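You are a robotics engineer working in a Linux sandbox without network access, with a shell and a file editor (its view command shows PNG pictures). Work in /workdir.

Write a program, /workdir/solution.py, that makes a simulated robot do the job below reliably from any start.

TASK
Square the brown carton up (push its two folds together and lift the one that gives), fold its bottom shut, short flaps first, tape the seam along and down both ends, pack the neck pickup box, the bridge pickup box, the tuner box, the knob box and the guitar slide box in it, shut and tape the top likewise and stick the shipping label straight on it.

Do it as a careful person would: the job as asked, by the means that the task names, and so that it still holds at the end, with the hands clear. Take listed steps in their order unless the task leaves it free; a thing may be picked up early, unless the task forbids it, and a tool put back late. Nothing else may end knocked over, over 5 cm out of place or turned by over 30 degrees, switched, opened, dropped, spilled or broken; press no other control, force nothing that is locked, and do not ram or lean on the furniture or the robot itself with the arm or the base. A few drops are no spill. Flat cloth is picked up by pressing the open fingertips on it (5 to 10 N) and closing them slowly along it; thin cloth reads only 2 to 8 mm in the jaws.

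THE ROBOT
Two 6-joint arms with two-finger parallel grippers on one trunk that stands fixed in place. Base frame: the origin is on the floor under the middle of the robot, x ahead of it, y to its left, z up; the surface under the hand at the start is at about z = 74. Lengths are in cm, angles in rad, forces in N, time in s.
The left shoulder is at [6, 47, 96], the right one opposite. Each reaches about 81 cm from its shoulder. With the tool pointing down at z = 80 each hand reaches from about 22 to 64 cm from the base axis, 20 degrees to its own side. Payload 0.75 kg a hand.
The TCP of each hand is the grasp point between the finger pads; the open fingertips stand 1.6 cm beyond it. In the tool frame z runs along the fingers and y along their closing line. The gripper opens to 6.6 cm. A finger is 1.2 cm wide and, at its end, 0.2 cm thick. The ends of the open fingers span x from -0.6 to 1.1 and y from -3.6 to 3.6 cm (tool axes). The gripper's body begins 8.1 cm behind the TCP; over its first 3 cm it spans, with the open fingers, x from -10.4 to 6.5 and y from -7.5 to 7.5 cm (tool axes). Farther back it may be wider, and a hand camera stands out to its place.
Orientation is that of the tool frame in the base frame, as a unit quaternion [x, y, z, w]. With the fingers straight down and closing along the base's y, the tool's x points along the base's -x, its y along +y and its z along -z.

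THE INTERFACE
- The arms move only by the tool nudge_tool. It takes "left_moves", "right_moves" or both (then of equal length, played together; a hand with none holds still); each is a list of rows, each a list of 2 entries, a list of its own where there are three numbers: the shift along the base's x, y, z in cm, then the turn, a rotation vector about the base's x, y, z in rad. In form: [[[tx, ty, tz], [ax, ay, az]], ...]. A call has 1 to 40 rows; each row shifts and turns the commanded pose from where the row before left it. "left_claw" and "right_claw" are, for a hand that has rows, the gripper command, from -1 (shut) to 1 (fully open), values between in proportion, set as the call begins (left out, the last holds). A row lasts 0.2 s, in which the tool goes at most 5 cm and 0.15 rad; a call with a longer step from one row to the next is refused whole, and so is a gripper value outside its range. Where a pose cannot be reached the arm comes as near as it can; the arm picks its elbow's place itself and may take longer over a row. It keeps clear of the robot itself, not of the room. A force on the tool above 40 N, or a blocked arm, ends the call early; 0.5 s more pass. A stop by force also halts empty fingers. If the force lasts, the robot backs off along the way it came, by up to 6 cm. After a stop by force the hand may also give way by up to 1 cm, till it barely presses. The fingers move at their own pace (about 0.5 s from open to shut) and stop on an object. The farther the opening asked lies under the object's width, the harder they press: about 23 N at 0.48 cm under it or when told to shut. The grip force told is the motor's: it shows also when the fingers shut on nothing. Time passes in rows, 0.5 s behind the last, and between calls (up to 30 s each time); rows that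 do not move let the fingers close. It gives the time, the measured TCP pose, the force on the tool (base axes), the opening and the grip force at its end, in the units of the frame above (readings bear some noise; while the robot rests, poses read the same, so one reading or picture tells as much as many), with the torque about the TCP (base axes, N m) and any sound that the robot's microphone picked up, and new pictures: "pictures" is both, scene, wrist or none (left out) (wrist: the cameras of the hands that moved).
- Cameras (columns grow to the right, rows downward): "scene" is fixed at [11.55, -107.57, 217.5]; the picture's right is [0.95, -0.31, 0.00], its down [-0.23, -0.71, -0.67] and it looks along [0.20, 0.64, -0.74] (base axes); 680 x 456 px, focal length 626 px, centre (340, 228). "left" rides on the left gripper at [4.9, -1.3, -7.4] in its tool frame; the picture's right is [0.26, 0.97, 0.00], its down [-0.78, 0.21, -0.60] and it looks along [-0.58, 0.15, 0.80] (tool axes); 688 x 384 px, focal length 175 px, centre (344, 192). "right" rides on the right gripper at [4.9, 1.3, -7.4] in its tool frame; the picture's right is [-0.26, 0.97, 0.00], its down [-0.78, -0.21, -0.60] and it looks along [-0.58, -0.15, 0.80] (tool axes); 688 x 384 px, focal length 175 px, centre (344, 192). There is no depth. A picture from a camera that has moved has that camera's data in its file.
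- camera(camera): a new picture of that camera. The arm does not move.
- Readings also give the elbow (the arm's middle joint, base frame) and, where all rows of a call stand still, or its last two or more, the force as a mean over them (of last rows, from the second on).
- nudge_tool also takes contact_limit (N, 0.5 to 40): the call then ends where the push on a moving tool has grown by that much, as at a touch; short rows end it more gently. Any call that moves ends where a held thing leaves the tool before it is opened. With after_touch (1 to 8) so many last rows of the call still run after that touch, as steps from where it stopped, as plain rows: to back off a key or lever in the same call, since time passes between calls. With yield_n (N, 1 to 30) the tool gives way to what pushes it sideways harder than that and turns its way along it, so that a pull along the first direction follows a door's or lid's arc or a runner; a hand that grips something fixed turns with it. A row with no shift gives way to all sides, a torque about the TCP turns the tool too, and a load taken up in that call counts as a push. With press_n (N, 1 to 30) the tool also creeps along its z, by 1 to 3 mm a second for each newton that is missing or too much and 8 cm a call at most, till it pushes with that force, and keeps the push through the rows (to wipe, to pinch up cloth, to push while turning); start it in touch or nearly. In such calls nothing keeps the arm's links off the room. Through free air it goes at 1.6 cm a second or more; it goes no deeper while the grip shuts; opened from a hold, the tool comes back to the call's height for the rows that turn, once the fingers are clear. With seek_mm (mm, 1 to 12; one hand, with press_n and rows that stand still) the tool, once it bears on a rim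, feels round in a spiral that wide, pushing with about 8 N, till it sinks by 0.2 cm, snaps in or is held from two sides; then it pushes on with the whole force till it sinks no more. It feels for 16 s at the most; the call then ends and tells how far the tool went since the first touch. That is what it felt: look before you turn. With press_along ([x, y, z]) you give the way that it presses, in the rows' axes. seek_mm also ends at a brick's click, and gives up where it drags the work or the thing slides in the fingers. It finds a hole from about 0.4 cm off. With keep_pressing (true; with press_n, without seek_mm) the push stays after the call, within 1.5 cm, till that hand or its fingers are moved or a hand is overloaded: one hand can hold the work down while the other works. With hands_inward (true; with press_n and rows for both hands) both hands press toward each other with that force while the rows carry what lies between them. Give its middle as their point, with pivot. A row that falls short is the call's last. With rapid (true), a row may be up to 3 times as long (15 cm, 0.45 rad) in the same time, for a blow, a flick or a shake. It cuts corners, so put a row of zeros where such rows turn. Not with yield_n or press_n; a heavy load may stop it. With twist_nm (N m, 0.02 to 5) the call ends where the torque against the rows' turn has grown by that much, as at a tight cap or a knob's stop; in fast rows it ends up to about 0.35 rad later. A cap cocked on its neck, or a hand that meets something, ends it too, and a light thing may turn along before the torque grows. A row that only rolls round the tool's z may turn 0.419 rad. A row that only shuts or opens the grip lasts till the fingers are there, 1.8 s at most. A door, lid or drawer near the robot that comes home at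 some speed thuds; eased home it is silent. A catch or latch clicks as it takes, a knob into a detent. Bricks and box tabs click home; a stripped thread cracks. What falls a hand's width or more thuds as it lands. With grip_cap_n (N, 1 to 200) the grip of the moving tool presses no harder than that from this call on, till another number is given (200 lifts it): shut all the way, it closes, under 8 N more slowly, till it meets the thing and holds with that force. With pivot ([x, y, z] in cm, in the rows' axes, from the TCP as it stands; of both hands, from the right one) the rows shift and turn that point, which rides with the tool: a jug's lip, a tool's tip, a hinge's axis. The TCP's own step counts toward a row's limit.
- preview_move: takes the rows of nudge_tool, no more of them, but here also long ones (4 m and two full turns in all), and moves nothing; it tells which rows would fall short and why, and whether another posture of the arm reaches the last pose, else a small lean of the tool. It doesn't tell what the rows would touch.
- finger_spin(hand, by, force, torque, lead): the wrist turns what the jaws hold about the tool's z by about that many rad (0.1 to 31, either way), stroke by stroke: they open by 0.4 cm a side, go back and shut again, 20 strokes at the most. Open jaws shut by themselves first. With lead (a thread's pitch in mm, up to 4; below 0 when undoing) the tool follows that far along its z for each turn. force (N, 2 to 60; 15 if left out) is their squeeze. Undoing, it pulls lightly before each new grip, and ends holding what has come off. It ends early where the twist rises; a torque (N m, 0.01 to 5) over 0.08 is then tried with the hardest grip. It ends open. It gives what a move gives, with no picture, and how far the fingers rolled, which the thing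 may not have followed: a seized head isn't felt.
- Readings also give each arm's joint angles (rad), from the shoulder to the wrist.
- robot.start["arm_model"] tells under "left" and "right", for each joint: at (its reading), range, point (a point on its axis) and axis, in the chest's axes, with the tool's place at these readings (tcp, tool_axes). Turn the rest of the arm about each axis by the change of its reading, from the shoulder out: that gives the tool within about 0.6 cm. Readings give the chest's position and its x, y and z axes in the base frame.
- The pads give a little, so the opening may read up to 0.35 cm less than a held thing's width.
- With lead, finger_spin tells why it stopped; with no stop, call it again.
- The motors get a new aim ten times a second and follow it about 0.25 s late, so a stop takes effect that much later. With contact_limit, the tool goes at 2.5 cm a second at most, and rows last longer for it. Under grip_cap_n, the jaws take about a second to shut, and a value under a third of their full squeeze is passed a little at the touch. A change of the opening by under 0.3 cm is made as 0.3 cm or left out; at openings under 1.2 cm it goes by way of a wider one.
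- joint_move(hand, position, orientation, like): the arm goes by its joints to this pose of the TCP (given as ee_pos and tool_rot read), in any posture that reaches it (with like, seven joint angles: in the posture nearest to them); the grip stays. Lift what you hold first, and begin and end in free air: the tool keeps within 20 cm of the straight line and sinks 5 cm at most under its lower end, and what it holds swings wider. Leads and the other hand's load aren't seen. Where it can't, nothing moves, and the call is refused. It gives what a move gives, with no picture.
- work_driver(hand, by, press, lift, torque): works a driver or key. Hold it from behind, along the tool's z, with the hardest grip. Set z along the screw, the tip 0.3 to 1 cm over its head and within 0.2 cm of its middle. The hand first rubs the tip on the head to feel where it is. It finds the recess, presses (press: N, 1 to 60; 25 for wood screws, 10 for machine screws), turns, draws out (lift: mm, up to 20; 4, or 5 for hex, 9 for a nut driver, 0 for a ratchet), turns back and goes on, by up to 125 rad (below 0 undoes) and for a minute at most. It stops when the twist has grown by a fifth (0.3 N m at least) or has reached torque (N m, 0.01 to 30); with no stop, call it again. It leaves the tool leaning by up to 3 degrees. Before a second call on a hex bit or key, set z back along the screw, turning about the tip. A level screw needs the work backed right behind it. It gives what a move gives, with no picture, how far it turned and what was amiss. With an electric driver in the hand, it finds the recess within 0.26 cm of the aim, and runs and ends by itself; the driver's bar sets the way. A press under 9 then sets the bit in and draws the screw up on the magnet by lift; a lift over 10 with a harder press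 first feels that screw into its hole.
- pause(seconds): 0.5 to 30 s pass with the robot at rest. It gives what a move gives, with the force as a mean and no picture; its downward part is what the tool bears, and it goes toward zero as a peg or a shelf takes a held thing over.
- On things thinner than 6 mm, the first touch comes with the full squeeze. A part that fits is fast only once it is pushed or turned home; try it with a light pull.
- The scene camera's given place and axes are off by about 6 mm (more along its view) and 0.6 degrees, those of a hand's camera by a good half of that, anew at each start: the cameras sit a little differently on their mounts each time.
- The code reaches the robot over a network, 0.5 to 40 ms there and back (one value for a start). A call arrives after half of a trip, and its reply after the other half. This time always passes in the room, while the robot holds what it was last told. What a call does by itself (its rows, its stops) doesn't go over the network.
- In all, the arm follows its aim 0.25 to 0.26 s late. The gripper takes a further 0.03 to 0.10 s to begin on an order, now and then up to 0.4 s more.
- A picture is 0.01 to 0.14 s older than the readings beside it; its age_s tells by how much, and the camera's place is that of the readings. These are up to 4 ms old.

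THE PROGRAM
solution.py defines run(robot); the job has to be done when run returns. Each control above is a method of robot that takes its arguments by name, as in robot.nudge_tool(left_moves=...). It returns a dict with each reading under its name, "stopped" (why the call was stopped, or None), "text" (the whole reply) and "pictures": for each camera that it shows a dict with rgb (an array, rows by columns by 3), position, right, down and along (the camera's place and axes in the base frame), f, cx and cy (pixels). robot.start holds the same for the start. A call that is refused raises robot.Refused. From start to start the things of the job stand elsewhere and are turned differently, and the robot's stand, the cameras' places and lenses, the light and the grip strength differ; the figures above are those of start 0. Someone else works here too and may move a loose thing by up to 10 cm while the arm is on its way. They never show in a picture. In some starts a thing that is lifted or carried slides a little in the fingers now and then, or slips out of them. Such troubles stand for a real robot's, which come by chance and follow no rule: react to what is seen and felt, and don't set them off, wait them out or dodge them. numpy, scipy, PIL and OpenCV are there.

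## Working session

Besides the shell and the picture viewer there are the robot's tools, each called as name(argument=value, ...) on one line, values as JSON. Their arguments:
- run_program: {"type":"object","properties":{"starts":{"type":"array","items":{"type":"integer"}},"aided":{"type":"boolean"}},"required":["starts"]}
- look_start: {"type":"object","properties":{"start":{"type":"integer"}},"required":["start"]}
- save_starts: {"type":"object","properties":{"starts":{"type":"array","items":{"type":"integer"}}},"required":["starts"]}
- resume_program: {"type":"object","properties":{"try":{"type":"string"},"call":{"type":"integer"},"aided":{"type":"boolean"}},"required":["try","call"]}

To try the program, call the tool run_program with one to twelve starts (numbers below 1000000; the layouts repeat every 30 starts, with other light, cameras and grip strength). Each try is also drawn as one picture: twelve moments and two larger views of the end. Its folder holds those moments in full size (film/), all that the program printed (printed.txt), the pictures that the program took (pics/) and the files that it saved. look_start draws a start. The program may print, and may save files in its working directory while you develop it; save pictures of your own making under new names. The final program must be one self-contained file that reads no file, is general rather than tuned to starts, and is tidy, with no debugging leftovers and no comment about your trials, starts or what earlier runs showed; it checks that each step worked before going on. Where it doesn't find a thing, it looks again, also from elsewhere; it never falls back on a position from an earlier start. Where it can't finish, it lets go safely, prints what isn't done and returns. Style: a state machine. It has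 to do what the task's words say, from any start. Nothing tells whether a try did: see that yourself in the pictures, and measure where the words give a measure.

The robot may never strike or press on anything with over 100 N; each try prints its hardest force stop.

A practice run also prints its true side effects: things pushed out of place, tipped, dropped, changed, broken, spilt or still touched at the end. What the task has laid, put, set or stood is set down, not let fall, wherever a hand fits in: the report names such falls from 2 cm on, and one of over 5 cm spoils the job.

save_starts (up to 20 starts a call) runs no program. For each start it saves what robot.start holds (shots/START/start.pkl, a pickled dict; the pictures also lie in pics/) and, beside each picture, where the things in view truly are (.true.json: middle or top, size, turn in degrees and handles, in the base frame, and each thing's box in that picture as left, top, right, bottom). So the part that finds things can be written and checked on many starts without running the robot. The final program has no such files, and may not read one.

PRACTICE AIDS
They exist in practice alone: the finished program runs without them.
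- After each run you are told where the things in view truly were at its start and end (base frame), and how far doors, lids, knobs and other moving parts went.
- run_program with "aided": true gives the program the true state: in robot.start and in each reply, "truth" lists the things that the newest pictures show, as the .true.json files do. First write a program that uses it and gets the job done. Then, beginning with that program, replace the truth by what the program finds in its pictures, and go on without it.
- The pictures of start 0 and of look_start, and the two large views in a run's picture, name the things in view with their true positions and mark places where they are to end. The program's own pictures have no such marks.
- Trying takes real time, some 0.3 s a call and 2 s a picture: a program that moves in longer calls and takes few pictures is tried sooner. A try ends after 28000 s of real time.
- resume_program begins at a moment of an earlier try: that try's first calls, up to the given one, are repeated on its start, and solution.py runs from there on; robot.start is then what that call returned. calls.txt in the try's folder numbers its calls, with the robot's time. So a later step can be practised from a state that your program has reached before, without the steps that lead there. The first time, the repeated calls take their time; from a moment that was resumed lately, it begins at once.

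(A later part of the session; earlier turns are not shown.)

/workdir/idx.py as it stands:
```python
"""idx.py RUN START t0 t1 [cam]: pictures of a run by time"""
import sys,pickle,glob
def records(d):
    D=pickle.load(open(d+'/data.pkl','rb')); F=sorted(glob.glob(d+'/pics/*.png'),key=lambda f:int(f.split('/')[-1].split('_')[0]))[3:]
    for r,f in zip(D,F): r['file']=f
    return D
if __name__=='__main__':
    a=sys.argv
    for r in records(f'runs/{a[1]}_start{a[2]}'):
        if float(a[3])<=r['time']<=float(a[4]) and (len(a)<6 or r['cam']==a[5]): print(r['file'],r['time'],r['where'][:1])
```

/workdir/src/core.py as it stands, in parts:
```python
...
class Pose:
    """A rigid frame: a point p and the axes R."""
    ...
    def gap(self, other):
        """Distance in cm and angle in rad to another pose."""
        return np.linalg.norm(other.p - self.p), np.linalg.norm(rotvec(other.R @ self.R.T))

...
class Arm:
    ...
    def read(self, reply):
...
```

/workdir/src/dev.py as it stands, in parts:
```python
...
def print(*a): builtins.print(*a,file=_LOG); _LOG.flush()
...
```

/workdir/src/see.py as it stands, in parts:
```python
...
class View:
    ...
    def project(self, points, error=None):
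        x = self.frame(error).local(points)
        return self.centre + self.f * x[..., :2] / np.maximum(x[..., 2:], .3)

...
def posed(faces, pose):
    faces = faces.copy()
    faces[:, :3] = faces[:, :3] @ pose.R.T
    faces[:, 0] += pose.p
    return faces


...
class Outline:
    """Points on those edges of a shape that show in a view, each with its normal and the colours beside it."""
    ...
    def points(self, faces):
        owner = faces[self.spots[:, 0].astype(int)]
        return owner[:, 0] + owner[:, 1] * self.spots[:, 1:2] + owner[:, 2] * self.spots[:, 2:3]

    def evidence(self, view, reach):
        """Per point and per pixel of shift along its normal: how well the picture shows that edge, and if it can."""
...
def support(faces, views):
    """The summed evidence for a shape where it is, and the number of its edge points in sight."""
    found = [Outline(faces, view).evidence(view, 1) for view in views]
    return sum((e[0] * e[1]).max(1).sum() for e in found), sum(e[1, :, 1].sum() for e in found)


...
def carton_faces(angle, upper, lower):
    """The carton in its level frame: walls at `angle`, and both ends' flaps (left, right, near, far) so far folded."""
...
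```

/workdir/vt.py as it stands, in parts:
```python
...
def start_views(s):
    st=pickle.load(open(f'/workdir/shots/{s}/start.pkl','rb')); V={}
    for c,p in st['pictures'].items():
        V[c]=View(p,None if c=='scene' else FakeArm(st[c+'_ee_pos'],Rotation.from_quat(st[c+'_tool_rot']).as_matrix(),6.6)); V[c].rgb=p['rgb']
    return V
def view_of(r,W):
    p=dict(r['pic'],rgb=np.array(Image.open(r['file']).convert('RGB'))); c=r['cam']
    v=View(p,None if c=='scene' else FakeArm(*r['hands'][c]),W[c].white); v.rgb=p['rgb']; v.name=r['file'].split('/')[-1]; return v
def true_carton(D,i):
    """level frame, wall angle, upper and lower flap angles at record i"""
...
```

```bash
cd /workdir && cat src/square.py src/roll.py src/shut.py src/truth.py
```

```text
# ---------------------------------------------------------------- the job

LONG, WIDE, DEEP, FLAP = 22.6, 16.6, 10.1, 8.0
LOWER = vec(0.25, -3.3, 1.6)
OUTER = {'left': vec(.25, 3.3, 1.6), 'right': LOWER}
REST = {'left': place((36, 36, 102), tool(-25, 10, 0)), 'right': place((34, -62, 100), tool(-28, 10, 0))}
GRIP = place((-4.8, -1.76, -.5), tool(0, 35, 0), (0, 0, 0))
PARK = Pose((52, -64, 76.9), Rz(-50))
BENCH = Pose((50.5, 2, TABLE), Rz(-90))


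class Squaring:
    def floor(self, hand, part=TIP):
        """Touches what lies under a fingertip; gives the height at which it is felt."""
        self.press(hand, 5)
        return self.arm[hand].pose(part)[2] - TABLE

    def take_gun(self):
        hold = self.see_gun() @ GRIP
        self.travel(90, right=hold + UP * 5, right_claw=claw(5.4))
        hold = self.see_gun() @ GRIP
        self.move(right=hold + UP * 5)
        self.reach(right=hold, step=1)
        self.grip(right=0, wait=6); sh(self,'right','gun')
        self.move(right=hold + UP * 10)

    def lay_gun(self, spot):
        hold = spot @ GRIP
        self.travel(84, right=hold + UP * 1.5)
        self.press('right', 5); sh(self,'right','lay')
        self.grip(right=5.4)
        self.move(right=hold + UP * 10)

    def carry_flat(self):
        middle = Pose((8, 0, 0))
        now, want = self.see_flat() @ middle, BENCH @ middle
        left = lambda u, w: place((u, 0, w), tool(20, 24, -105), OUTER['left'])
        right = lambda u, w: place((u, 0, w), tool(155, 20, 100), OUTER['right'])
        self.travel(86, left=now @ left(-20.6, 1.5), right=now @ right(21, 1.5), left_claw=1, right_claw=1)
        wl, wr = (self.floor(h, OUTER[h]) for h in HANDS); print('floors', wl, wr)
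        self.rub('left', now @ left(-19.2, wl), 5, step=.4, keep=True)
        self.move(right=now @ right(21, wr + .35))
        self.move(right=now @ right(18, wr + .35), step=.5, free=False)
        self.move(left=now @ left(-18.5, wl + .2), step=.4, free=False); sh(self,'left',F=now,part=OUTER['left']); sh(self,'right',F=now,part=LOWER)
        half = Pose((now.p[0], (now.p[1] + want.p[1]) / 2, TABLE), now.R)
        path = [now, half] + [half.toward(want, t) for t in (.25, .5, .75, 1)]
        self.move(left=[p @ left(-18.4, wl + 1.7) for p in path], right=[p @ right(18.2, wr + 1.8) for p in path], step=.9, free=False); sh(self,'left',F=want,part=OUTER['left']); sh(self,'right',F=want,part=LOWER)
        self.move(left=want @ left(-18.7, wl + .7), right=want @ right(18.6, wr + .7), step=.5, free=False)
        self.move(left=[want @ left(-21, wl + 1), want @ left(-21, 4)], right=[want @ right(21, wr + 1), want @ right(21, 4)], step=1)
        P = self.see_flat(); print('carry', want.p - now.p, now.yaw, 'left over', P(middle.p) - want.p, P.yaw)

    def pin_flat(self):
        P = self.see_flat()
        V, Y = P.R[:, 1], P.yaw + 90
        pin = lambda v, w: place(P(2.5, v, w), tool(Y, 48, 90))
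        self.travel(84, left=pin(-14.3, 1.6), right=place(P(6, 3, 2.8), tool(48, 32)), left_claw=-1, right_claw=-1)
        self.press('right', 10, keep=True); sh(self,'right','anchor',F=P)
        floor = self.floor('left'); print('floor', floor)
        for height in (.52, .35, .7, .52):
            self.reach(left=pin(-14, floor + height), tolerance=.12); sh(self,'left','ready',F=P)
            self.move(left=pin(-12, floor + height), step=.3, free=False); sh(self,'left','in',F=P)
            self.press('left', 6, unit(V - UP)); sh(self,'left','slid',F=P)
            self.press('left', 12, keep=True, rows=8); sh(self,'left','pin',F=P)
            rest = self.left.pose(TIP)[2] - TABLE - floor; ang(self, 'rest %.2f' % rest)
            if MOCK or .1 < rest < .48:
                break
            self.move(left=[self.left.goal + UP * .3, pin(-14.3, floor + 1)], step=.5)
        self.move(right=self.right.goal + UP * 4)

    def open_tube(self):
        P = self.see_flat()
        U, V, Y = P.R[:, 0], P.R[:, 1], P.yaw + 90
        lift = tool(Y + 70, 20, 105)
        self.travel(80, right=place(P(28.8, -3, 1.5), lift, LOWER), right_claw=1)
        floor = self.floor('right', LOWER)
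        self.move(right=place(P(28.8, -3, floor + .3), lift, LOWER))

        def arc(a):
            t = min(1, a / 45)
            R = tool(Y + 70, np.interp(a, (0, 30, 90, 150), (20, 50, 50, 32)), 105)
            return place(P(vec(11, -3, floor) + Ry(-a) @ vec(15.5 - 2 * t, 0, -.15 * t)), R, LOWER)
        self.move(right=arc(0) + UP * .2 - U * .3, step=.5, free=False)
        self.move(right=[arc(a) for a in (5, 10, 15, 20, 30, 45)], step=.7, free=False); ang(self,'45'); assert self.see_tube()[1]>25
        angle = 45
        for _ in range(5):
            self.move(right=[arc(a) for a in np.linspace(angle, 136, 8)], step=1.3, free=False, wait=15); ang(self,'top')
            self.move(right=[arc(a) for a in np.linspace(136, 68, 8)], step=.9, free=False); ang(self,'rest')
            if self.see_tube()[1] > 88:
                break
            angle = 68
        self.move(right=self.right.goal + U * 4, left=[self.left.goal + UP, self.left.goal + UP * 6 - V * 3]); ang(self,'free')


SIDE = {'left': 1, 'right': -1}
STATION = Pose((42, -15.5, TABLE), Rz(36))
MIDDLE = Pose((42, 0, TABLE))
HOLD = 3.3
ON_SKIRT, ON_BOTTOM = DEEP / 2 + FLAP + .05, DEEP / 2 + .2


def level(K):
    """The level frame at the carton's middle whose y runs along its length, to the left."""
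    u = K.R[:, 0]
    return Pose(K.p, Rz(wrap(heading(u) + 90, 180)))


def clasp(hand, out=0., z=HOLD, lean=16):
    """The pose of a hand whose pads' ends bear on an end wall, in the level frame."""
    s = SIDE[hand]
    return place((0, s * (LONG / 2 + out), z), tool(-90 * s, 90 - lean))


def pinch(hand, bend=0., back=0., tilt=-14, x=2.5):
    """The pose of a hand on a short flap of the upright carton, bent inward by `bend` degrees."""
    s = SIDE[hand]
    return Pose((x, s * 11.15, 4.7), Rx(s * bend)) @ Pose((0, 0, 5.6 + back), tool(0, tilt))


class Turning:
    def stand_up(self, end, bend):
        F = level(self.see_box()) @ Pose(R=Ry(-90))
        both = lambda *frames, **how: {h: [f @ pinch(h, **how) for f in frames] for h in HANDS}
        self.travel(92, **{h: p[0] for h, p in both(F, back=6.5).items()}, left_claw=claw(5), right_claw=claw(5))
        self.reach(**both(F), step=1.2)
        self.grip(left=0, right=0, wait=6); sh(self,'left',F=F); sh(self,'right',F=F); self.see_box(False)
        high = TABLE + 17
        a, b = F + UP * (high - F.p[2]), end + UP * (high - end.p[2])
        self.move(**both(a), step=1.2); self.K = a @ Pose(R=Rz(-90)); assert self.see_box().p[2] > high - 3
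        self.move(**{h: [(a.toward(b, t) - UP * 2 * t ** 3) @ pinch(h, -25 * t ** 3) for t in np.linspace(0, 1, 10)[1:]] for h in HANDS}, step=1.5, turn=.08); self.see_box(False)
        self.move(**both(end, bend=-25), step=.6, free=False); self.K = end @ Pose(R=Rz(-90)); self.see_box(False)

    def let_go(self, F):
        loose = {h: F @ Pose(pinch(h, -3).p, pinch(h, -25).R) for h in HANDS}
        self.move(**loose, step=.8, left_claw=1, right_claw=1); self.see_box(False)
        self.move(**{h: p + UP * 5.5 for h, p in loose.items()}, step=1.2); self.see_box(False)


def prod(hand, y, z, tilt=42):
    """A hand with its shut fingertips over the middle of a short flap."""
    s = SIDE[hand]
    return place((0, s * y, z), tool(-90 * s, tilt))


def fork(y, z, lean=0., gap=4., x=-6.1):
    """The left hand astride the near long flap, its inner fingertip at (x, y, z) over the short flap."""
    return place((x, y, z), Ry(lean) @ tool(-90, 42), (.25, gap / 2, 1.6))


def on_long(side, angle, y, r=6., off=.5):
    """A point just outside the near (-1) or far (1) long flap when it is folded by `angle`."""
    return vec(side * 8.15, y, 5.05) + Ry(-side * angle) @ vec(side * off, 0, r)


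def span(z):
    """The left hand with its open fingertips on either side of the seam."""
    return place((0, 5, z), tool(-90, 38))


SHOWN=('prod','anchor','pressed','held','free','lifted','turned')
class Shutting:
    def st(b, tag, F):
        print(tag, *['%s %s %s %.0f w%.1f' % (h[0], F.local(b.arm[h].pose(TIP)), b.arm[h].force.round(), np.degrees(b.arm[h].pose.gap(b.arm[h].goal)[1]), b.arm[h].width) for h in HANDS]); tag in SHOWN and b.see_box(False)

    def tuck(self, low=3.2, wide=0):
        F = level(self.see_box())
        both = lambda *steps: {h: [F @ prod(h, *a) for a in steps] for h in HANDS}
        forks = lambda *steps: [F @ fork(*a) for a in steps]
        self.move(**{h: [self.arm[h].goal + vec(0, SIDE[h] * 4, 0), F @ prod(h, 17 + wide, 14), F @ prod(h, 14.5 + wide, 10 - wide / 3)] for h in HANDS}, left_claw=-1, right_claw=-1)
        for a in ((12, 10.5), (10.5, 10.5), (9, 10.2), (7.5, 9.5), (6.3, 7), (6.8, low)):
            self.move(**both(a), step=.9, free=False); self.st('prod', F)
        self.move(left=[F @ prod('left', 7.5, 9), F @ prod('left', 14, 9.5)], step=1.5); self.st('up', F)
        self.move(left=forks((14, 9, 0, 6.6)), right=F @ prod('right', 7.4, 4.1, 46), left_claw=1, free=False)
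        self.reach(left=forks((14, 9, 0, 6.6)))
        self.move(left=forks((7.3, 8.5, 0, 6.6), (7.3, low + .4, 0, 6.6)), step=.9, free=False); self.st('fork', F)
        self.move(left=forks((7.3, low + .4)), step=.7, free=False, left_claw=claw(4)); self.st('fork', F)
        self.move(left=forks((7.3, low + .4, 15, 3), (7.3, low + .4, 28, 3)), turn=.06, free=False, left_claw=claw(3)); self.st(30, F)
        self.move(left=forks((7.6, 4.2, 38, 1.4, -6.3), (8.2, 4.9, 50, 1.4, -6.3)), turn=.05, step=.6, free=False, left_claw=claw(1.4)); self.st('lean', F)
        self.grip(left=0); self.st('pinch', F)
        self.press('left', 12, keep=True, rows=5); self.st('anchor', F)
        self.move(right=[F @ prod('right', 7, 8), F @ prod('right', 12, 16)], step=1.5); self.st('out', F)
        F = level(self.see_box())
        far = lambda a, off=.5, r=7., t=0: F @ place(on_long(1, a, -1.5 * min(1, max(0, a) / 30) - 5.8 * t, r, off), tool(75 + 15 * t, 46 + 3 * t))
        self.move(right=[far(0, 4.5) + vec(-3, -9, 5), far(0, 4.5) + vec(0, -5, 3), far(0, 4.5) + vec(0, -2, -1)]); self.st('far', F)
        self.move(right=[far(a) for a in (0, 15, 30)], step=.6, free=False); self.st(30, F)
        self.move(right=[far(a) for a in (45, 57)], step=.6, free=False); self.st(90, F)
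        leaning = self.left.pose
        self.move(left=place(leaning(TIP) + UP * .5, rot(F.R[:, 1] * np.radians(-30)) @ leaning.R), turn=.06, free=False); self.st(90, F)
        F = level(self.see_box())
        self.move(right=[far(a, r=5.5, t=1) for a in (58, 76, 92)], step=.7, free=False); self.st(90, F)
        self.press('right', 11, keep=True, rows=6); self.st('pressed', F)
        out = back_off(self.left.goal, 3)
        self.move(left=[out, out + F.R[:, 1] * 5], step=.8, left_claw=claw(3)); self.st('left out', F)
        F = level(self.see_box())
        near = lambda a, off=.5, r=6.8: F @ place(on_long(-1, a, 3, r, off), tool(-90, 44))
        self.move(left=[near(0, 2.5) + F.R[:, 1] * 12, near(0, 2.5)], left_claw=-1); self.st('near', F)
        self.move(left=[near(a) for a in (10, 25, 45)], step=.6, free=False); self.st(45, F)
        self.move(left=[near(a, r=6.5) for a in (60, 78, 96)], step=.6, free=False); self.st(88, F)
        self.press('left', 6, rows=5); self.st('held', F)
        self.move(left=[near(70), near(40), near(40) + vec(0, 12, 3)], right=[far(70, t=1), far(40, t=1), far(40, t=1) + vec(0, -7, 3)]); self.st('free', F)

    def hold_shut(self):
        F = level(self.see_box())
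        self.swing('left', F @ (span(14) + (0, 10, 0)), 1, left_claw=1)
        self.move(left=F @ span(11.5))
        self.reach(left=F @ span(11))
        self.move(left=F @ span(5.3), step=.7, free=False); self.st('span', F)
        self.press('left', 14, keep=True, rows=6); self.st('held', F)


class Carrying:
    def close_in(self, at, F, squeeze, left_width):
        """`at(out)` gives the poses of both hands, that far off the end walls."""
        for h, p in at(2.5).items():
            self.swing(h, p + UP * 7, -SIDE[h], **{h + '_claw': claw(left_width if h == 'left' else 6.6)})
        self.reach(**at(1.5))
        self.move(**at(-squeeze), step=.6, free=False); self.st('clasp', F)

    def open_out(self, F):
        away = {h: F.R[:, 1] * SIDE[h] for h in HANDS}
        self.move(**{h: self.arm[h].goal + away[h] * 3.8 + UP * .5 for h in HANDS}, step=.6); self.st('loose', F)
        self.move(**{h: F @ clasp(h, 4, 15) for h in HANDS})

    def shift(self, to, lift=2.5, rest=0., squeeze=1.8):
        F = level(self.see_box())
        end = to + UP * (F.p[2] - TABLE)
        both = lambda *frames: {h: [f @ clasp(h, -squeeze) for f in frames] for h in HANDS}
        self.close_in(lambda out: {h: F @ clasp(h, out) for h in HANDS}, F, squeeze, 6.6)
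        self.move(**both(F + UP * lift), step=.6, free=False); self.st('lifted', F)
        self.move(**both(*[F.toward(end, t) + UP * lift for t in np.linspace(0, 1, 6)]), step=1, turn=.06, free=False); self.K = end @ Pose(R=Rz(-90)); self.st('over', end)
        self.move(**both(end + UP * rest), step=.5, free=False); self.st('down', end)
        self.open_out(end)

    def flip(self, to, squeeze=1.8):
        F = level(self.see_box())
        start, end = F + UP * .4, to + UP * (ON_BOTTOM - .6)

        def pair(G, angle, out=-squeeze):
            turn = Ry(180 - angle)
            left = clasp('left', out, 0, np.interp(angle, (0, 180), (9, 14))) + turn @ vec(0, 0, 3)
            right = Pose(R=turn) @ clasp('right', out, 1.3, np.interp(angle, (0, 90, 180), (-16, -6, 16)))
            return {'left': G @ left, 'right': G @ right}
        both = lambda *steps: {h: [pair(*a)[h] for a in steps] for h in HANDS}
        self.close_in(lambda out: pair(start, 0, out), F, squeeze, 0)
        a, b = (G + UP * (TABLE + 18 - G.p[2]) for G in (start, end))
        self.move(**both((a, 0)), step=.8, free=False); self.st('lifted', F)
        self.move(**both(*[(a.toward(b, t), 0) for t in np.linspace(0, 1, 6)]), step=1.2, turn=.06, free=False); self.st('over', end)
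        for k in (0, 90):
            self.move(**both(*[(b, k + t) for t in np.linspace(0, 90, 7)]), turn=.07, free=False); self.K = end @ Pose(R=Rz(-90)); self.st('turned', end)
        self.move(**both((end + UP * 2.5, 180)), step=1, free=False); self.st('low', end)
        self.move(**both((end, 180)), step=.4, free=False); self.st('down', end)
        self.open_out(end + UP * .6)
def things(b,*cams):
    T={}
    for c in cams or ('scene',):
        T.update({t['name']:t for t in look(b,c)['truth']})
    return T
def wall(b):
    """true frame of the front wall: u, v (toward the top), w (into the carton)"""
    for cam in [('scene','left','right')]:
        T=things(b,*cam)
        g=lambda n:T.get('brown carton '+n)
        if 'brown carton' in T and T['brown carton']['tilt']<5:
            c=T['brown carton']; return Pose(vec(c['centre'][0],c['centre'][1],74),Rz(c['yaw'])),T
        if g('inside'):
            i=g('inside'); R=Rz(i['yaw'])
            return Pose(vec(i['top'][0],i['top'][1],74)+R@vec(0,4.5,0),R),T
        for n,v,k in (('front bottom flap',5.05,-1),('front top flap',-5.05,1)):
            if g(n):
                R=Rz(heading(k*vec(*g(n)['axis']))); return Pose(vec(*g(n)['pivot'][:2],74)+R@vec(0,v,0),R),T
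PARTS={'front bottom flap':((0,-5.05,-8.15),(-1,0,0)),'front top flap':((0,5.05,-8.15),(1,0,0)),'back bottom flap':((0,-5.05,8.15),(1,0,0)),'back top flap':((0,5.05,8.15),(-1,0,0)),
 'right bottom flap':((11.15,-4.7,0),(0,0,-1)),'right top flap':((11.15,4.7,0),(0,0,1)),'left bottom flap':((-11.15,-4.7,0),(0,0,1)),'left top flap':((-11.15,4.7,0),(0,0,-1)),
 'right wall':((11.15,0,0),(0,-1,0)),'left wall':((-11.15,0,0),(0,-1,0)),'back wall':((0,0,8.15),(0,-1,0))}
def boxpose(T):
    A=[];B=[];a=[];bb=[]
    for n,(p,ax) in PARTS.items():
        t=T.get('brown carton '+n)
        if t: A.append(p);B.append(t['centre' if 'wall' in n else 'pivot']);a.append(ax);bb.append(t['axis'])
    A,B,a,bb=(np.array(x,float) for x in (A,B,a,bb))
    R=Rotation.align_vectors(np.vstack([B-B.mean(0),bb*8]),np.vstack([A-A.mean(0),a*8]))[0].as_matrix()
    return Pose(B.mean(0)-R@A.mean(0),R)
def panels(K):
    P={}
    for n,(p,ax) in PARTS.items():
        if 'flap' not in n: continue
        t=TRUTH.get('brown carton '+n,{}); v=np.sign(p[1]); R=rot(vec(*ax)*np.radians(t.get('now',0)))
        P[''.join(w[0] for w in n.split())]=(K@Pose(p,R)@Pose((0,4*v,0)),(22.2,8,.3) if ax[0] else (.3,8,15.6))
    P['body']=(K,(22.6,10.1,16.6))
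    return P
def near(b,K):
    B=dict(rail=grid((-2.5,-7.5,-11.1),(2.5,7.5,-8.1),9),lump=grid((-11,-2.1,-13.5),(-5.4,2.1,-9.6),5),cam=grid((3,-2.5,-9.5),(6.5,2.5,-6.5),5))
    out=[]
    for h,a in b.arm.items():
        for k,p in B.items():
            for n,box in panels(K).items():
                c=clearance(a.pose(p),*box)
                if c<1.2: out.append('%s.%s-%s %.1f'%(h[0],k,n,c))
    if out: print('   NEAR',*out)
class Truth:
    def see_flat(b): return wall(b)[0]
    def see_tube(b):
        P,T=wall(b)
        for n in ('right wall','left wall'):
            if 'brown carton '+n in T: return P,T['brown carton '+n]['now']
        return P,180-T['brown carton back wall']['now']
    def see_gun(b):
        for cam in [('scene','right')]:
            t=things(b,*cam).get('red tape gun')
            if t: return Pose(t['centre'],Rz(t['yaw']))
        if 'red tape gun' not in TRUTH: return b.peek_gun()
        return Pose(TRUTH['red tape gun']['centre'],Rz(TRUTH['red tape gun']['yaw']))
    def peek_gun(b):
        b.travel(95,right=place((42,-30,95),tool(0,25,0)))
        t=things(b,'right','scene')['red tape gun']; return Pose(t['centre'],Rz(t['yaw']))
    def see_box(b,full=True):
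        if MOCK: return b.K
        T=things(b,*(('scene','left','right') if full else ('scene',)))
        if sum('brown carton '+n in T for n in PARTS)<3: T.update(things(b,'left','right'))
        K=boxpose(T)
        print('BOX t',b.reply['time_s'],K.p,'u',K.R[:,0],'v',K.R[:,1],' '.join(''.join(w[0] for w in n.split()[2:])+'=%.0f'%t['now'] for n,t in sorted(T.items()) if 'now' in t and abs(t['now'])>1.5))
        near(b,K)
        return K
    def see_item(b,name,*cams):
        for cam in cams+('scene','left','right'):
            t=things(b,cam).get(name)
            if t: return Pose(t['centre'],Rz(t['yaw']))
        t=TRUTH[name]; return Pose(t['centre'],Rz(t['yaw']))
    def where(b,name,F,cam='scene'):
        T=things(b,cam)
        print('  ',*['%s %s y%.0f t%.0f'%(n[:4],F.local(t['centre']).round(1),wrap(t['yaw']-F.yaw,180),t['tilt']) for n,t in T.items() if n.endswith('box') and (n==name or name is None) and abs(F.local(t['centre'])[1])<13])
    def obstacles(b,name):
        things(b,'scene'); L=TRUTH['shipping label']; L=Pose(L['centre'],Rz(L['yaw']))
        O=[(L@Pose((0,0,-3.75)),(7.6,11.4,7.5)),(L@Pose((0,2.6,-3.75)),(12,11.8,7.5))]
        O+=[(level(b.see_box()),(29,33,22))] if b.erect else [(b.see_flat()@Pose((8,0,0)),(38,26,3))]
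        g=TRUTH['red tape gun']; O+=[(Pose(g['centre'],Rz(g['yaw'])),g['size'])]
        return O+[(Pose(t['centre'],Rz(t['yaw'])),t['size']) for n,t in TRUTH.items() if n.endswith('box') and n!=name]
    def see_label(b):
        things(b,'scene','left'); L=TRUTH['shipping label']; return Pose(L['centre'],Rz(L['yaw']))
```

```bash
cd /workdir && cat src/tape.py src/pack.py src/label.py src/whole.py
```

```text
ROLLER = vec(14.1, -5, 0)
WIELD = place((-4.6, -1.76, -.5), tool(0, 38, 180), (0, 0, 0))


def gun_at(roller, lean):
    """The upright gun with its roller at a point, its handle leaning `lean` degrees towards +y."""
    return place(roller, Rx(-lean) @ np.array([[0, 0, -1], [0, -1, 0], [-1, 0, 0.]]), ROLLER)


class Taping:
    def heard(b): return ' '.join(l for l in b.reply['text'].split('\n') if l.startswith('heard'))

    def roller_off(b, tag, F, *cams):
        G = b.right.pose @ WIELD.inv(); x = F.R.T @ G.R[:, 0]; read = F.local(G(ROLLER))
        g = things(b, *(cams or ('scene',))).get('red tape gun'); s = ''; true = None
        if g and not MOCK:
            c, h = F.local(g['centre']), F.local(g['handles'][0]); d = h - c; L = np.degrees(np.arctan2(d[1], d[2])) - 10.6; a = np.radians(L)
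            true = c + vec(-d[0] * 1.5, 5 * np.cos(a) - 14.1 * np.sin(a), -14.1 * np.cos(a) - 5 * np.sin(a)); s = 'true %s L=%.0f' % (true, L)
        print(tag, 't', b.reply['time_s'], 'roller', read, 'L=%.0f' % np.degrees(np.arctan2(-x[1], -x[2])), 'F', b.right.force.round(), 'w', b.right.width, s)
        if true is not None: b.off = true - read - (.2, 0, 0)

    def wield(self):
        hold = self.see_gun() @ WIELD
        self.travel(92, right=hold + UP * 5, right_claw=claw(5.4))
        hold = self.see_gun() @ WIELD
        self.move(right=hold + UP * 5)
        self.reach(right=hold, step=1)
        self.grip(right=0, wait=6); sh(self,'right','gun')
        self.move(right=hold + UP * 22)

    def tape(self):
        F = level(self.see_box()); self.off = vec(0, 0, 0); Y = F.R[:, 1]
        at = lambda y, z, lean: F @ gun_at(vec(0, y, z) - self.off, lean) @ WIELD
        cal = lambda tag, *c: self.roller_off(tag, F, *c)
        self.swing('right', at(-18, 9, -45), 1); cal('up', 'left', 'right', 'scene')
        self.reach(right=at(-15.5, .3, -52)); cal('before', 'left', 'right', 'scene')
        self.reach(right=at(-13.6, .3, -52))
        self.press('right', 6, Y); cal('wall', 'right', 'scene')
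        self.rub('right', at(-12.6, 4, -52), 5, Y, step=.3)
        self.move(right=[at(-13, 6.8, -48), at(-11.8, 7.6, -35), at(-9.5, 7.4, -15)], step=.5, turn=.05); cal('over', 'left', 'right', 'scene')
        self.move(right=at(-9.3, 7, -15), step=.5)
        self.press('right', 5, rows=8)
        self.rub('right', at(-2.5, 6.4, -15), 5, step=.3); cal('along', 'left', 'right', 'scene')
        L = self.left.goal
        hold = lambda F: F @ place((4.9, 7.5, 5.3), tool(-140, 54))
        self.move(left=[L + UP * 2, L + F.R @ vec(3, 4, 3), hold(F) + F.R @ vec(1, 1, 2.5)], left_claw=-1)
        G = level(self.see_box())
        self.reach(left=hold(G) + UP * 1.2); sh(self,'left',F=G)
        self.press('left', 14, keep=True); self.see_box(False); sh(self,'left',F=G)
        self.rub('right', at(3, 6.4, -12), 5, step=.3)
        self.rub('right', at(8.5, 6.4, 8), 5, step=.3); cal('along')
        height = lambda: F.local((self.right.pose @ WIELD.inv())(ROLLER))[2]
        top = height()
        for y in np.arange(10, 14.1, .6):
            self.rub('right', at(y, height() + self.off[2], 10), 5, step=.2, wait=2); print('edge', y, F.local((self.right.pose @ WIELD.inv())(ROLLER)) + self.off)
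            if height() < top - .4: break
        cal('edge')
        self.move(right=[at(13.2, 6.6, 20), at(13.9, 6, 40), at(14, 4.8, 58)], step=.5, turn=.05); cal('round'); self.see_box(False)
        self.move(right=at(13.4, 4.3, 58), step=.4)
        self.press('right', 5, -Y); cal('wall')
        self.rub('right', at(12.6, -1, 58), 5, -Y, step=.3); cal('down', 'right', 'scene'); self.see_box(False); sh(self,'left',F=G)
        self.move(right=[at(15.5, -.5, 54), at(16, 11, 35)], step=1); print(self.heard())
        self.move(right=[at(5, 11, 0), at(-18, 10, -45)]); cal('away', 'left', 'scene')

    def rest_gun(self, spot):
        hold = spot @ WIELD
        self.swing('right', hold + UP * 22, 1)
        self.reach(right=hold + UP * 2.5)
        self.press('right', 5, rows=16); sh(self,'right','lay')
        self.grip(right=5.4)
        self.move(right=self.right.goal + UP * 12)


FLOOR = -4.5
ITEMS = {'neck pickup box': (8.5, 5, 3.6), 'bridge pickup box': (8.5, 5, 3.6), 'tuner box': (9, 5.2, 3.4),
         'knob box': (5.5, 5, 2.6), 'guitar slide box': (7.2, 3, 3)}
# Per box: the hand, what it lies on, and (y, lean) where it goes down and where it ends.
BERTHS = {'neck pickup box': ('left', 0, (-1, 6), (-3.5, 10)), 'bridge pickup box': ('left', 0, (3.5, 0), (-1.5, 7)),
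          'tuner box': ('left', 0, (5.3, -5), (4.8, -3)), 'knob box': ('left', 3.5, (4, 0), (4, 0)),
          'guitar slide box': ('right', 3.6, (-2, 0), (-2, 0))}
PITCH = 8


def hand_points(width):
    """Points on the outside of a hand, in the tool frame."""
    fingers = [(.25 + x * (.6 + 2.4 * t), s * (width / 2 + .2 + 3.4 * t), 1.6 - 9.7 * t)
               for t in np.linspace(0, 1, 14) for x in (-1, 0, 1) for s in (-1, 1)]
    return np.vstack([fingers, grid((-2.5, -7.5, -11), (2.5, 7.5, -8.1), 5), grid((-10.4, -2.5, -14), (7, 2.5, -8), 5)])


def clearance(points, frame, size):
    """The least distance of the points from a box."""
    out = np.abs(frame.local(points)) - np.divide(size, 2)
    return (np.linalg.norm(np.maximum(out, 0), axis=1) + np.minimum(out.max(1), 0)).min()


def on_short(side, angle, r=6., off=.5):
    """A point just outside the left (1) or right (-1) short flap when it is folded by `angle`."""
    return vec(0, side * 11.15, 4.7) + Rx(side * angle) @ vec(0, side * off, r)


def back_off(pose, by):
    return pose - pose.R[:, 2] * by


class Packing:
    def splay(self):
        F = level(self.see_box())
        short = lambda h, a, up=0: F @ place(on_short(SIDE[h], a, 6, -.6) + UP * up + (-1.5, 0, 0), tool(0, 5))
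        for h in HANDS:
            self.swing(h, short(h, 0, 6) + F.R[:, 1] * SIDE[h] * 3, 1, **{h + '_claw': -1})
        F = level(self.see_box())
        self.reach(**{h: [short(h, 14, 5), short(h, 14)] for h in HANDS}); self.st('in', F)
        self.move(**{h: [short(h, a) for a in (0, -20, -40, -60, -85)] for h in HANDS}, step=.8, free=False); self.st('shorts', F)
        self.move(**{h: [short(h, -50, 1), short(h, -20, 5)] for h in HANDS}, step=1.5); self.st('free', F)
        F = level(self.see_box())
        turn = {'left': (-1, tool(-90, 42)), 'right': (1, tool(75, 46))}
        long = lambda h, a, up=0: F @ place(on_long(turn[h][0], a, -.8 * (h == 'right') * (a < -10), 6.3, -.6) + UP * up, turn[h][1])
        self.reach(**{h: [long(h, 12, 6), long(h, 12)] for h in HANDS}); self.st('in', F)
        self.move(**{h: [long(h, a) for a in (0, -20, -40, -60, -80, -100 - 8 * (h == 'right'))] for h in HANDS}, step=.8, free=False); self.st('longs', F)
        self.move(**{h: [long(h, -60, 1), long(h, -40, 7)] for h in HANDS}, step=1.5); self.st('free', F)
        self.travel(95, **REST); self.see_box()

    def plan_grasp(self, arm, item, size, obstacles):
        """The plainest grasp of a box that is in reach and clear of the obstacles: the tool pose and its pitch."""
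        length, width, height = size
        points = hand_points(min(6.6, width + 2))
        out = heading(item.p - arm.shoulder)
        ways = [(turn, along, pitch, lean) for turn in (0, 180) for along in np.linspace(-1, 1, 5) * (length / 2 - 1.9)
                for pitch in (-4, 2, 8, 14, 20, 32, 45) for lean in range(-24, 25, 6)]
        best = None
        for turn, along, pitch, lean in ways:
            twist = abs(wrap(item.yaw + turn - out))
            cost = twist / 60 + along ** 2 / 2 + ((pitch - PITCH) / 6) ** 2 + (lean / 8) ** 2
            if twist > 115 or best and cost > best[0]:
                continue
            hold = Pose(item.p, Rz(item.yaw + turn)) @ Pose((along, 0, height / 2 - .1 - abs(lean) / 40 - abs(pitch - PITCH) / 50),
                                                            Rx(lean) @ tool(0, pitch))
            if min(arm.margin(hold), arm.margin(hold + UP * 4), arm.margin(back_off(hold, 8))) < .08:
                continue
            swept = np.vstack([back_off(hold, by)(points) for by in (0, 2, 4)])
            cost += 15 * max(0, 1.4 - min(clearance(swept, *box) for box in obstacles)) ** 2 * 2
            if not best or cost < best[0]:
                best = cost, hold, pitch, along, lean
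        if not best:
            raise Failed('a box is out of reach')
        print('grasp', best[0], best[2:])
        return best[1:3]

    def pick(self, name):
        """Takes a box off the table; gives the pose that it had, the grasp and its pitch."""
        hand, size = BERTHS[name][0], ITEMS[name]
        arm, obstacles = self.arm[hand], self.obstacles(name)
        I = self.see_item(name)
        hold, pitch = self.plan_grasp(arm, I, size, obstacles)
        self.travel(90, **{hand: back_off(hold, 8), hand + '_claw': claw(size[1] + 2)}); self.see_item(name, hand)
        for _ in range(4):
            self.reach(**{hand: back_off(hold, 3.5)}, step=1.5)
            was, I = I, self.see_item(name, hand)
            if np.linalg.norm(was.p - I.p) < .6:
                hold += I.p - was.p
                break
            print('MOVED', name, was.p, I.p)
            hold, pitch = self.plan_grasp(arm, I, size, obstacles)
            self.move(**{hand: [back_off(arm.goal, 4.5), back_off(hold, 8)]})
        self.move(**{hand: hold}, step=1)
        self.grip(**{hand: 0}); sh(self, hand, 'got')
        self.move(**{hand: [hold + UP * 1.5, back_off(hold, 8)]}, holding=True)
        return I, hold, pitch

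    def relocate(self, name, I, hold, obstacles, inner):
        """Sets the held box down on the nearest free spot that is in easy reach and `inner` or more to the side."""
        hand, size = BERTHS[name][0], ITEMS[name]
        arm, grasp = self.arm[hand], I.inv() @ hold
        outline, points = grid(np.divide(size, -2), np.divide(size, 2), 4), hand_points(min(6.6, size[1] + 2))
        best = None
        for x, y, turn in grid((36, inner, -60), (60, 56, 60), 13):
            p = vec(x, y * SIDE[hand], I.p[2])
            out = heading(p - arm.shoulder)
            spot = Pose(p, Rz(out + turn + 180 * (abs(heading(grasp.R[:, 0])) < 90)))
            cost = np.linalg.norm(p - I.p) / 10 + (turn / 40) ** 2 + max(0, np.linalg.norm((p - arm.shoulder)[:2]) - 53)
            if best and cost > best[0] or np.abs(spot(outline)[:, 1]).min() < inner or arm.margin(spot @ grasp + UP * 4) < .08:
                continue
            swept = np.vstack([back_off(spot @ grasp, by)(points) for by in (0, 4)])
            cost += sum(10 * max(0, 3 - clearance(spot(outline), *box)) + 30 * max(0, 1.4 - clearance(swept, *box)) for box in obstacles)
            if not best or cost < best[0]:
                best = cost, spot @ grasp, spot
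        end = best[1]; print('relocate', name, best[0], best[2].p, best[2].yaw)
        self.travel(87, **{hand: end + UP * 4}, holding=True)
        self.move(**{hand: end + UP * .8}, holding=True)
        self.press(hand, 5, rows=6)
        self.grip(**{hand: size[1] + 1.6})
        self.move(**{hand: [back_off(end, 4), back_off(end, 6) + UP * 5]})
        if MOCK: TRUTH[name].update(centre=best[2].p, yaw=best[2].yaw)

    def clear_bench(self):
        for name, size in ITEMS.items():
            hand = BERTHS[name][0]
            inner = {'left': 19, 'right': 30.5}[hand]
            if (self.see_item(name)(grid(np.divide(size, -2), np.divide(size, 2), 2))[:, 1] * SIDE[hand]).min() < inner:
                I, hold, _ = self.pick(name)
                self.relocate(name, I, hold, self.obstacles(name), inner + 5)
                self.travel(92, **{hand: REST[hand]})

    def pack(self, name):
        hand, under, down, end = BERTHS[name]
        arm, (length, width, height) = self.arm[hand], ITEMS[name]
        I, hold, pitch = self.pick(name)
        if pitch > 20:
            self.relocate(name, I, hold, self.obstacles(name), 20)
            self.pick(name)
        F = level(self.see_box())
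        at = lambda y, lean, up: F @ Pose((1, y, FLOOR + under + height - .1 + up), Rx(-SIDE[hand] * lean) @ tool(0, PITCH))
        above = at(SIDE[hand] * 3.5, 4, 15.5 - under)
        self.travel(93.5, **{hand: above}, holding=True)
        self.reach(**{hand: [at(*down, 8 - under), at(*down, 4.5 - under / 2)]}, holding=True); self.where(name, F)
        self.move(**{hand: [at(*down, 1), at(*end, 1)]}, step=.6, free=False, holding=True); self.where(name, F); sh(self, hand, 'slid', F=F)
        self.press(hand, 5, rows=6); sh(self, hand, 'set', F=F)
        self.grip(**{hand: width + .8})
        self.move(**{hand: [at(*end, 2.5), at(end[0] * .6, end[1], 8 - under), above]}, step=1.5)
        self.where(None, level(self.see_box()), hand)

    def gather(self):
        F = level(self.see_box())

        def sweep(x, y, z):
            far = tool(np.interp(x, (9, 15), (78, 66)), 44)
            return {'left': F @ place((-x, max(y, -7), z), tool(-90, 30)), 'right': F @ place((x + np.interp(x, (9, 15), (.8, 0)), y, z), far)}
        both = lambda *steps: {h: [sweep(*a)[h] for a in steps] for h in HANDS}
        self.travel(92, **sweep(17, -12, 12.5), left_claw=-1, right_claw=-1)
        self.move(**both((17, -12, 8.3))); self.st('under', F)
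        self.move(**both((15, -8.5, 8.3), (11.5, -7, 10), (8.2, -6, 11)), step=.8, free=False); self.st('15', F)
        self.move(**both((13, -6.5, 11), (13, -6.5, 15)), step=1.5); self.st('free', F)
        self.travel(95, **{h: F @ prod(h, 19, 16) for h in HANDS}); self.st('free', F)


def nip(y, z, lean):
    """The left hand with its fingers closing upright, pointing along +y and `lean` degrees down."""
    return place((0, y, z), tool(90, 90 - lean, 90))


class Labelling:
    def lab(b, tag, F, *cams):
        for c in cams: look(b, c)
        t = things(b, 'scene').get('shipping label')
        print(tag, b.reply['time_s'], 'tip', F.local(b.left.pose(TIP)), b.left.force.round(), b.left.width, t and (F.local(t['centre']), wrap(t['yaw'] - F.yaw, 180), t['tilt'], t['foot_top_z']))

    def peel(self):
        L = self.see_label()
        self.swing('left', L @ nip(-9, 6, 25), -1, left_claw=claw(3))
        self.reach(left=L @ nip(-7.5, 0, 12))
        self.reach(left=L @ nip(-4.1, 0, 12), step=.8)
        self.grip(left=0, wait=6)
        self.move(left=L @ nip(-5.5, .5, 12), step=.4, free=False)
        self.move(left=L @ nip(-9, 2, 12), step=.6, free=False)
        self.move(left=L @ nip(-13, 7, 12), step=1, free=False); self.lab('pull', L, 'left')

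    def stick(self):
        F = level(self.see_box()); X = -3.6
        arc = lambda a, lean=22: F @ Pose((X, 0, 5.2), Rz(180)) @ nip(5.7 - 9.85 * np.cos(np.radians(a)), 9.85 * np.sin(np.radians(a)), lean)
        self.move(left=self.left.goal + UP * 4)
        self.sweep('left', self.left.joints(self.left.goal, self.left.q), self.left.joints(arc(38) + UP * 3, vec(0, 0, 0, 1, -1, 1))); self.lab('over', F, 'left')
        self.reach(left=arc(38) + UP * 1); self.lab('over', F)
        self.move(left=arc(30), step=.6); self.lab(30, F)
        self.move(left=arc(18), step=.6); self.lab(18, F)
        self.move(left=[arc(10), arc(4)], step=.6); self.lab(4, F, 'left')
        dab = lambda x, y, z=5.4: F @ place((X + x, y, z), tool(75, 40))
        self.travel(92, right=dab(0, -3, 7), right_claw=-1); self.lab('right', F, 'right')
        self.press('right', 8, keep=True); self.lab('pressed', F); print(self.heard())
        self.move(left=arc(4) + UP * .5, left_claw=claw(1.2), wait=3); self.lab('open', F, 'right')
        self.move(left=arc(4) + UP * .6 + F.R[:, 1] * 4, step=.6); self.lab('out', F, 'right')
        self.move(left=self.left.goal + F.R @ vec(0, 8, 6)); self.lab('away', F, 'right', 'left')
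        self.rub('right', dab(0, 5), 6, step=.5); self.lab('rubbed', F)
        self.move(right=[dab(0, 4, 8), dab(0, -10, 14)]); self.lab('done', F, 'right')
        self.travel(95, right=REST['right']); self.lab('done', F); self.see_box()
FINAL=Pose((42,10,TABLE),Rz(20))
class Job(Truth,Squaring,Turning,Shutting,Carrying,Taping,Packing,Labelling,Body):
    def seal(b):
        b.hold_shut(); b.swing('right',REST['right'],1); b.wield(); b.tape()
        b.move(left=[b.left.goal+UP*4,b.left.goal+vec(-4,14,6)]); b.rest_gun(PARK); b.see_box()
def put(n,P,**k):
    if MOCK: TRUTH[n].update(centre=P.p,yaw=P.yaw,**k)
def run(robot):
    self=b=Job(robot); b.erect=False; S=lambda s:print('=====',s,b.reply['time_s'])
    try:
        b.travel(95,**REST); b.see_flat()
        home=b.see_gun(); b.take_gun(); b.lay_gun(PARK); put('red tape gun',PARK); b.travel(92,right=REST['right'])
        S('clear'); b.clear_bench()
        for k in range(3):
            S('carry')
            try: b.carry_flat()
            except Failed as e: print('FAIL carry',e); b.move(**{h:a.pose+vec(0,3*SIDE[h],3) for h,a in b.arm.items()})
            P=b.see_flat()
            if MOCK or np.linalg.norm(P.p-BENCH.p)<2.5 and abs(P.yaw+90)<6: break
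        if MOCK: b.see_flat=lambda:BENCH; b.see_tube=lambda:(BENCH,90)
        S('open'); b.pin_flat(); b.open_tube(); b.erect=True; b.K=Pose((50.5,2,82.3),Ry(90)@Rz(-90)@Rx(90)) if 0 else Pose((50.5,2,82.3),Rz(-90))
        T=MIDDLE+UP*ON_SKIRT
        S('stand'); b.stand_up(T,-25); b.let_go(T)
        S('tuck'); b.tuck(); S('shift'); b.shift(STATION); S('seal'); b.seal()
        S('flip'); b.flip(MIDDLE+(-1,0,0)); b.K=MIDDLE@Pose((0,0,ON_BOTTOM),Rz(-90)); S('splay'); b.splay()
        for n in ITEMS:
            S(n); b.pack(n); put(n,Pose((42,0,77)))
            if n=='knob box': b.travel(93,left=REST['left'])
        b.travel(93,right=REST['right'])
        S('gather'); b.gather(); S('tuck'); b.tuck(3.5,4); S('shift'); b.shift(STATION,1.2,.8); S('seal'); b.seal()
        S('shift'); b.shift(FINAL,1.2,.8); b.swing('right',REST['right'],1); S('label'); b.peel(); b.stick()
        S('home'); b.take_gun(); b.lay_gun(home); b.travel(95,right=REST['right']); b.see_box()
    except (Failed,AssertionError) as e: print('FAILED',repr(e)); look(b,'scene','left','right')
```

```bash
cd /workdir && ls runs | tail -50 | tr '\n' ' ' && cat > t_b.py <<'EOF'
exec(open('vt.py').read())
def linear(faces,v):
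    o=Outline(faces,v); P=o.points(faces); e,c=o.evidence(v,4)
    if len(e)<10: return None
    k=e[:,1:-1].argmax(1)+1; i=np.arange(len(e)); a,b,cc=e[i,k-1],e[i,k],e[i,k+1]
    d=k-4+np.clip((a-cc)/2/np.minimum(a-2*b+cc,-1e-3),-.5,.5); ok=(b>.45)&(c.min(1)>0)
    S=np.array([((v.project(P,v.error+.01*x)-o.pixels)*o.normals).sum(1)/.01 for x in np.eye(6)]).T
    return S[ok],d[ok]+S[ok]@v.error,np.linalg.norm(P[ok]-v.told.p,axis=1)
out=[]
for rs in sys.argv[1:]:
    run,s=rs.split(':'); D=records(f'runs/{run}_start{s}'); W=start_views(s); last={}
    for i,r in enumerate(D):
        if r['cam']=='scene': continue
        tc=true_carton(D,i)
        if not tc: continue
        h=r['cam']; p=Pose(*r['hands'][h][:2])
        if h in last and max(np.divide(p.gap(last[h]),(1,.05)))<1: continue
        last[h]=p
        v=view_of(r,W); faces=posed(carton_faces(*tc[1:]),tc[0]); s0=support(faces,[v])
        if s0[1]<60: continue
        fit(lambda x:faces,[],[],[v],(.8,.8,.6,3,3,3)); s1=support(faces,[v])
        if s1[1]<60 or s1[0]/s1[1]<.55: continue
        L=linear(faces,v)
        if L: out.append(dict(s=rs,h=h,pose=(p.p,p.R),S=L[0],d=L[1],dist=L[2],where=r['where'],name=v.name,err=v.error.copy(),t=r['time']))
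pickle.dump(out,open('/tmp/lin.pkl','wb')); print(len(out))
EOF
time python3 t_b.py 106:15 106:21 108:3 108:29 108:8 108:12
```

```text
077_start7 078_start7 079_start7 080_start7 081_start7 082_start7 083_start7 084_start7 085_start7 086_start7 087_start7 088_start7 089_start7 090_start7 091_start7 092_start7 093_start7 094_start7 095_start7 096_start7 097_start7 098_start7 099_start7 100_start7 101_start7 102_start12 102_start15 102_start16 102_start3 103_start12 104_start12 105_start12 106_start12 106_start15 106_start16 106_start21 106_start29 106_start3 106_start6 106_start8 107_start29 107_start3 107_start8 107_start9 108_start12 108_start16 108_start29 108_start3 108_start6 108_start8 125
real	0m10.080s
user	0m9.841s
sys	0m0.112s
```

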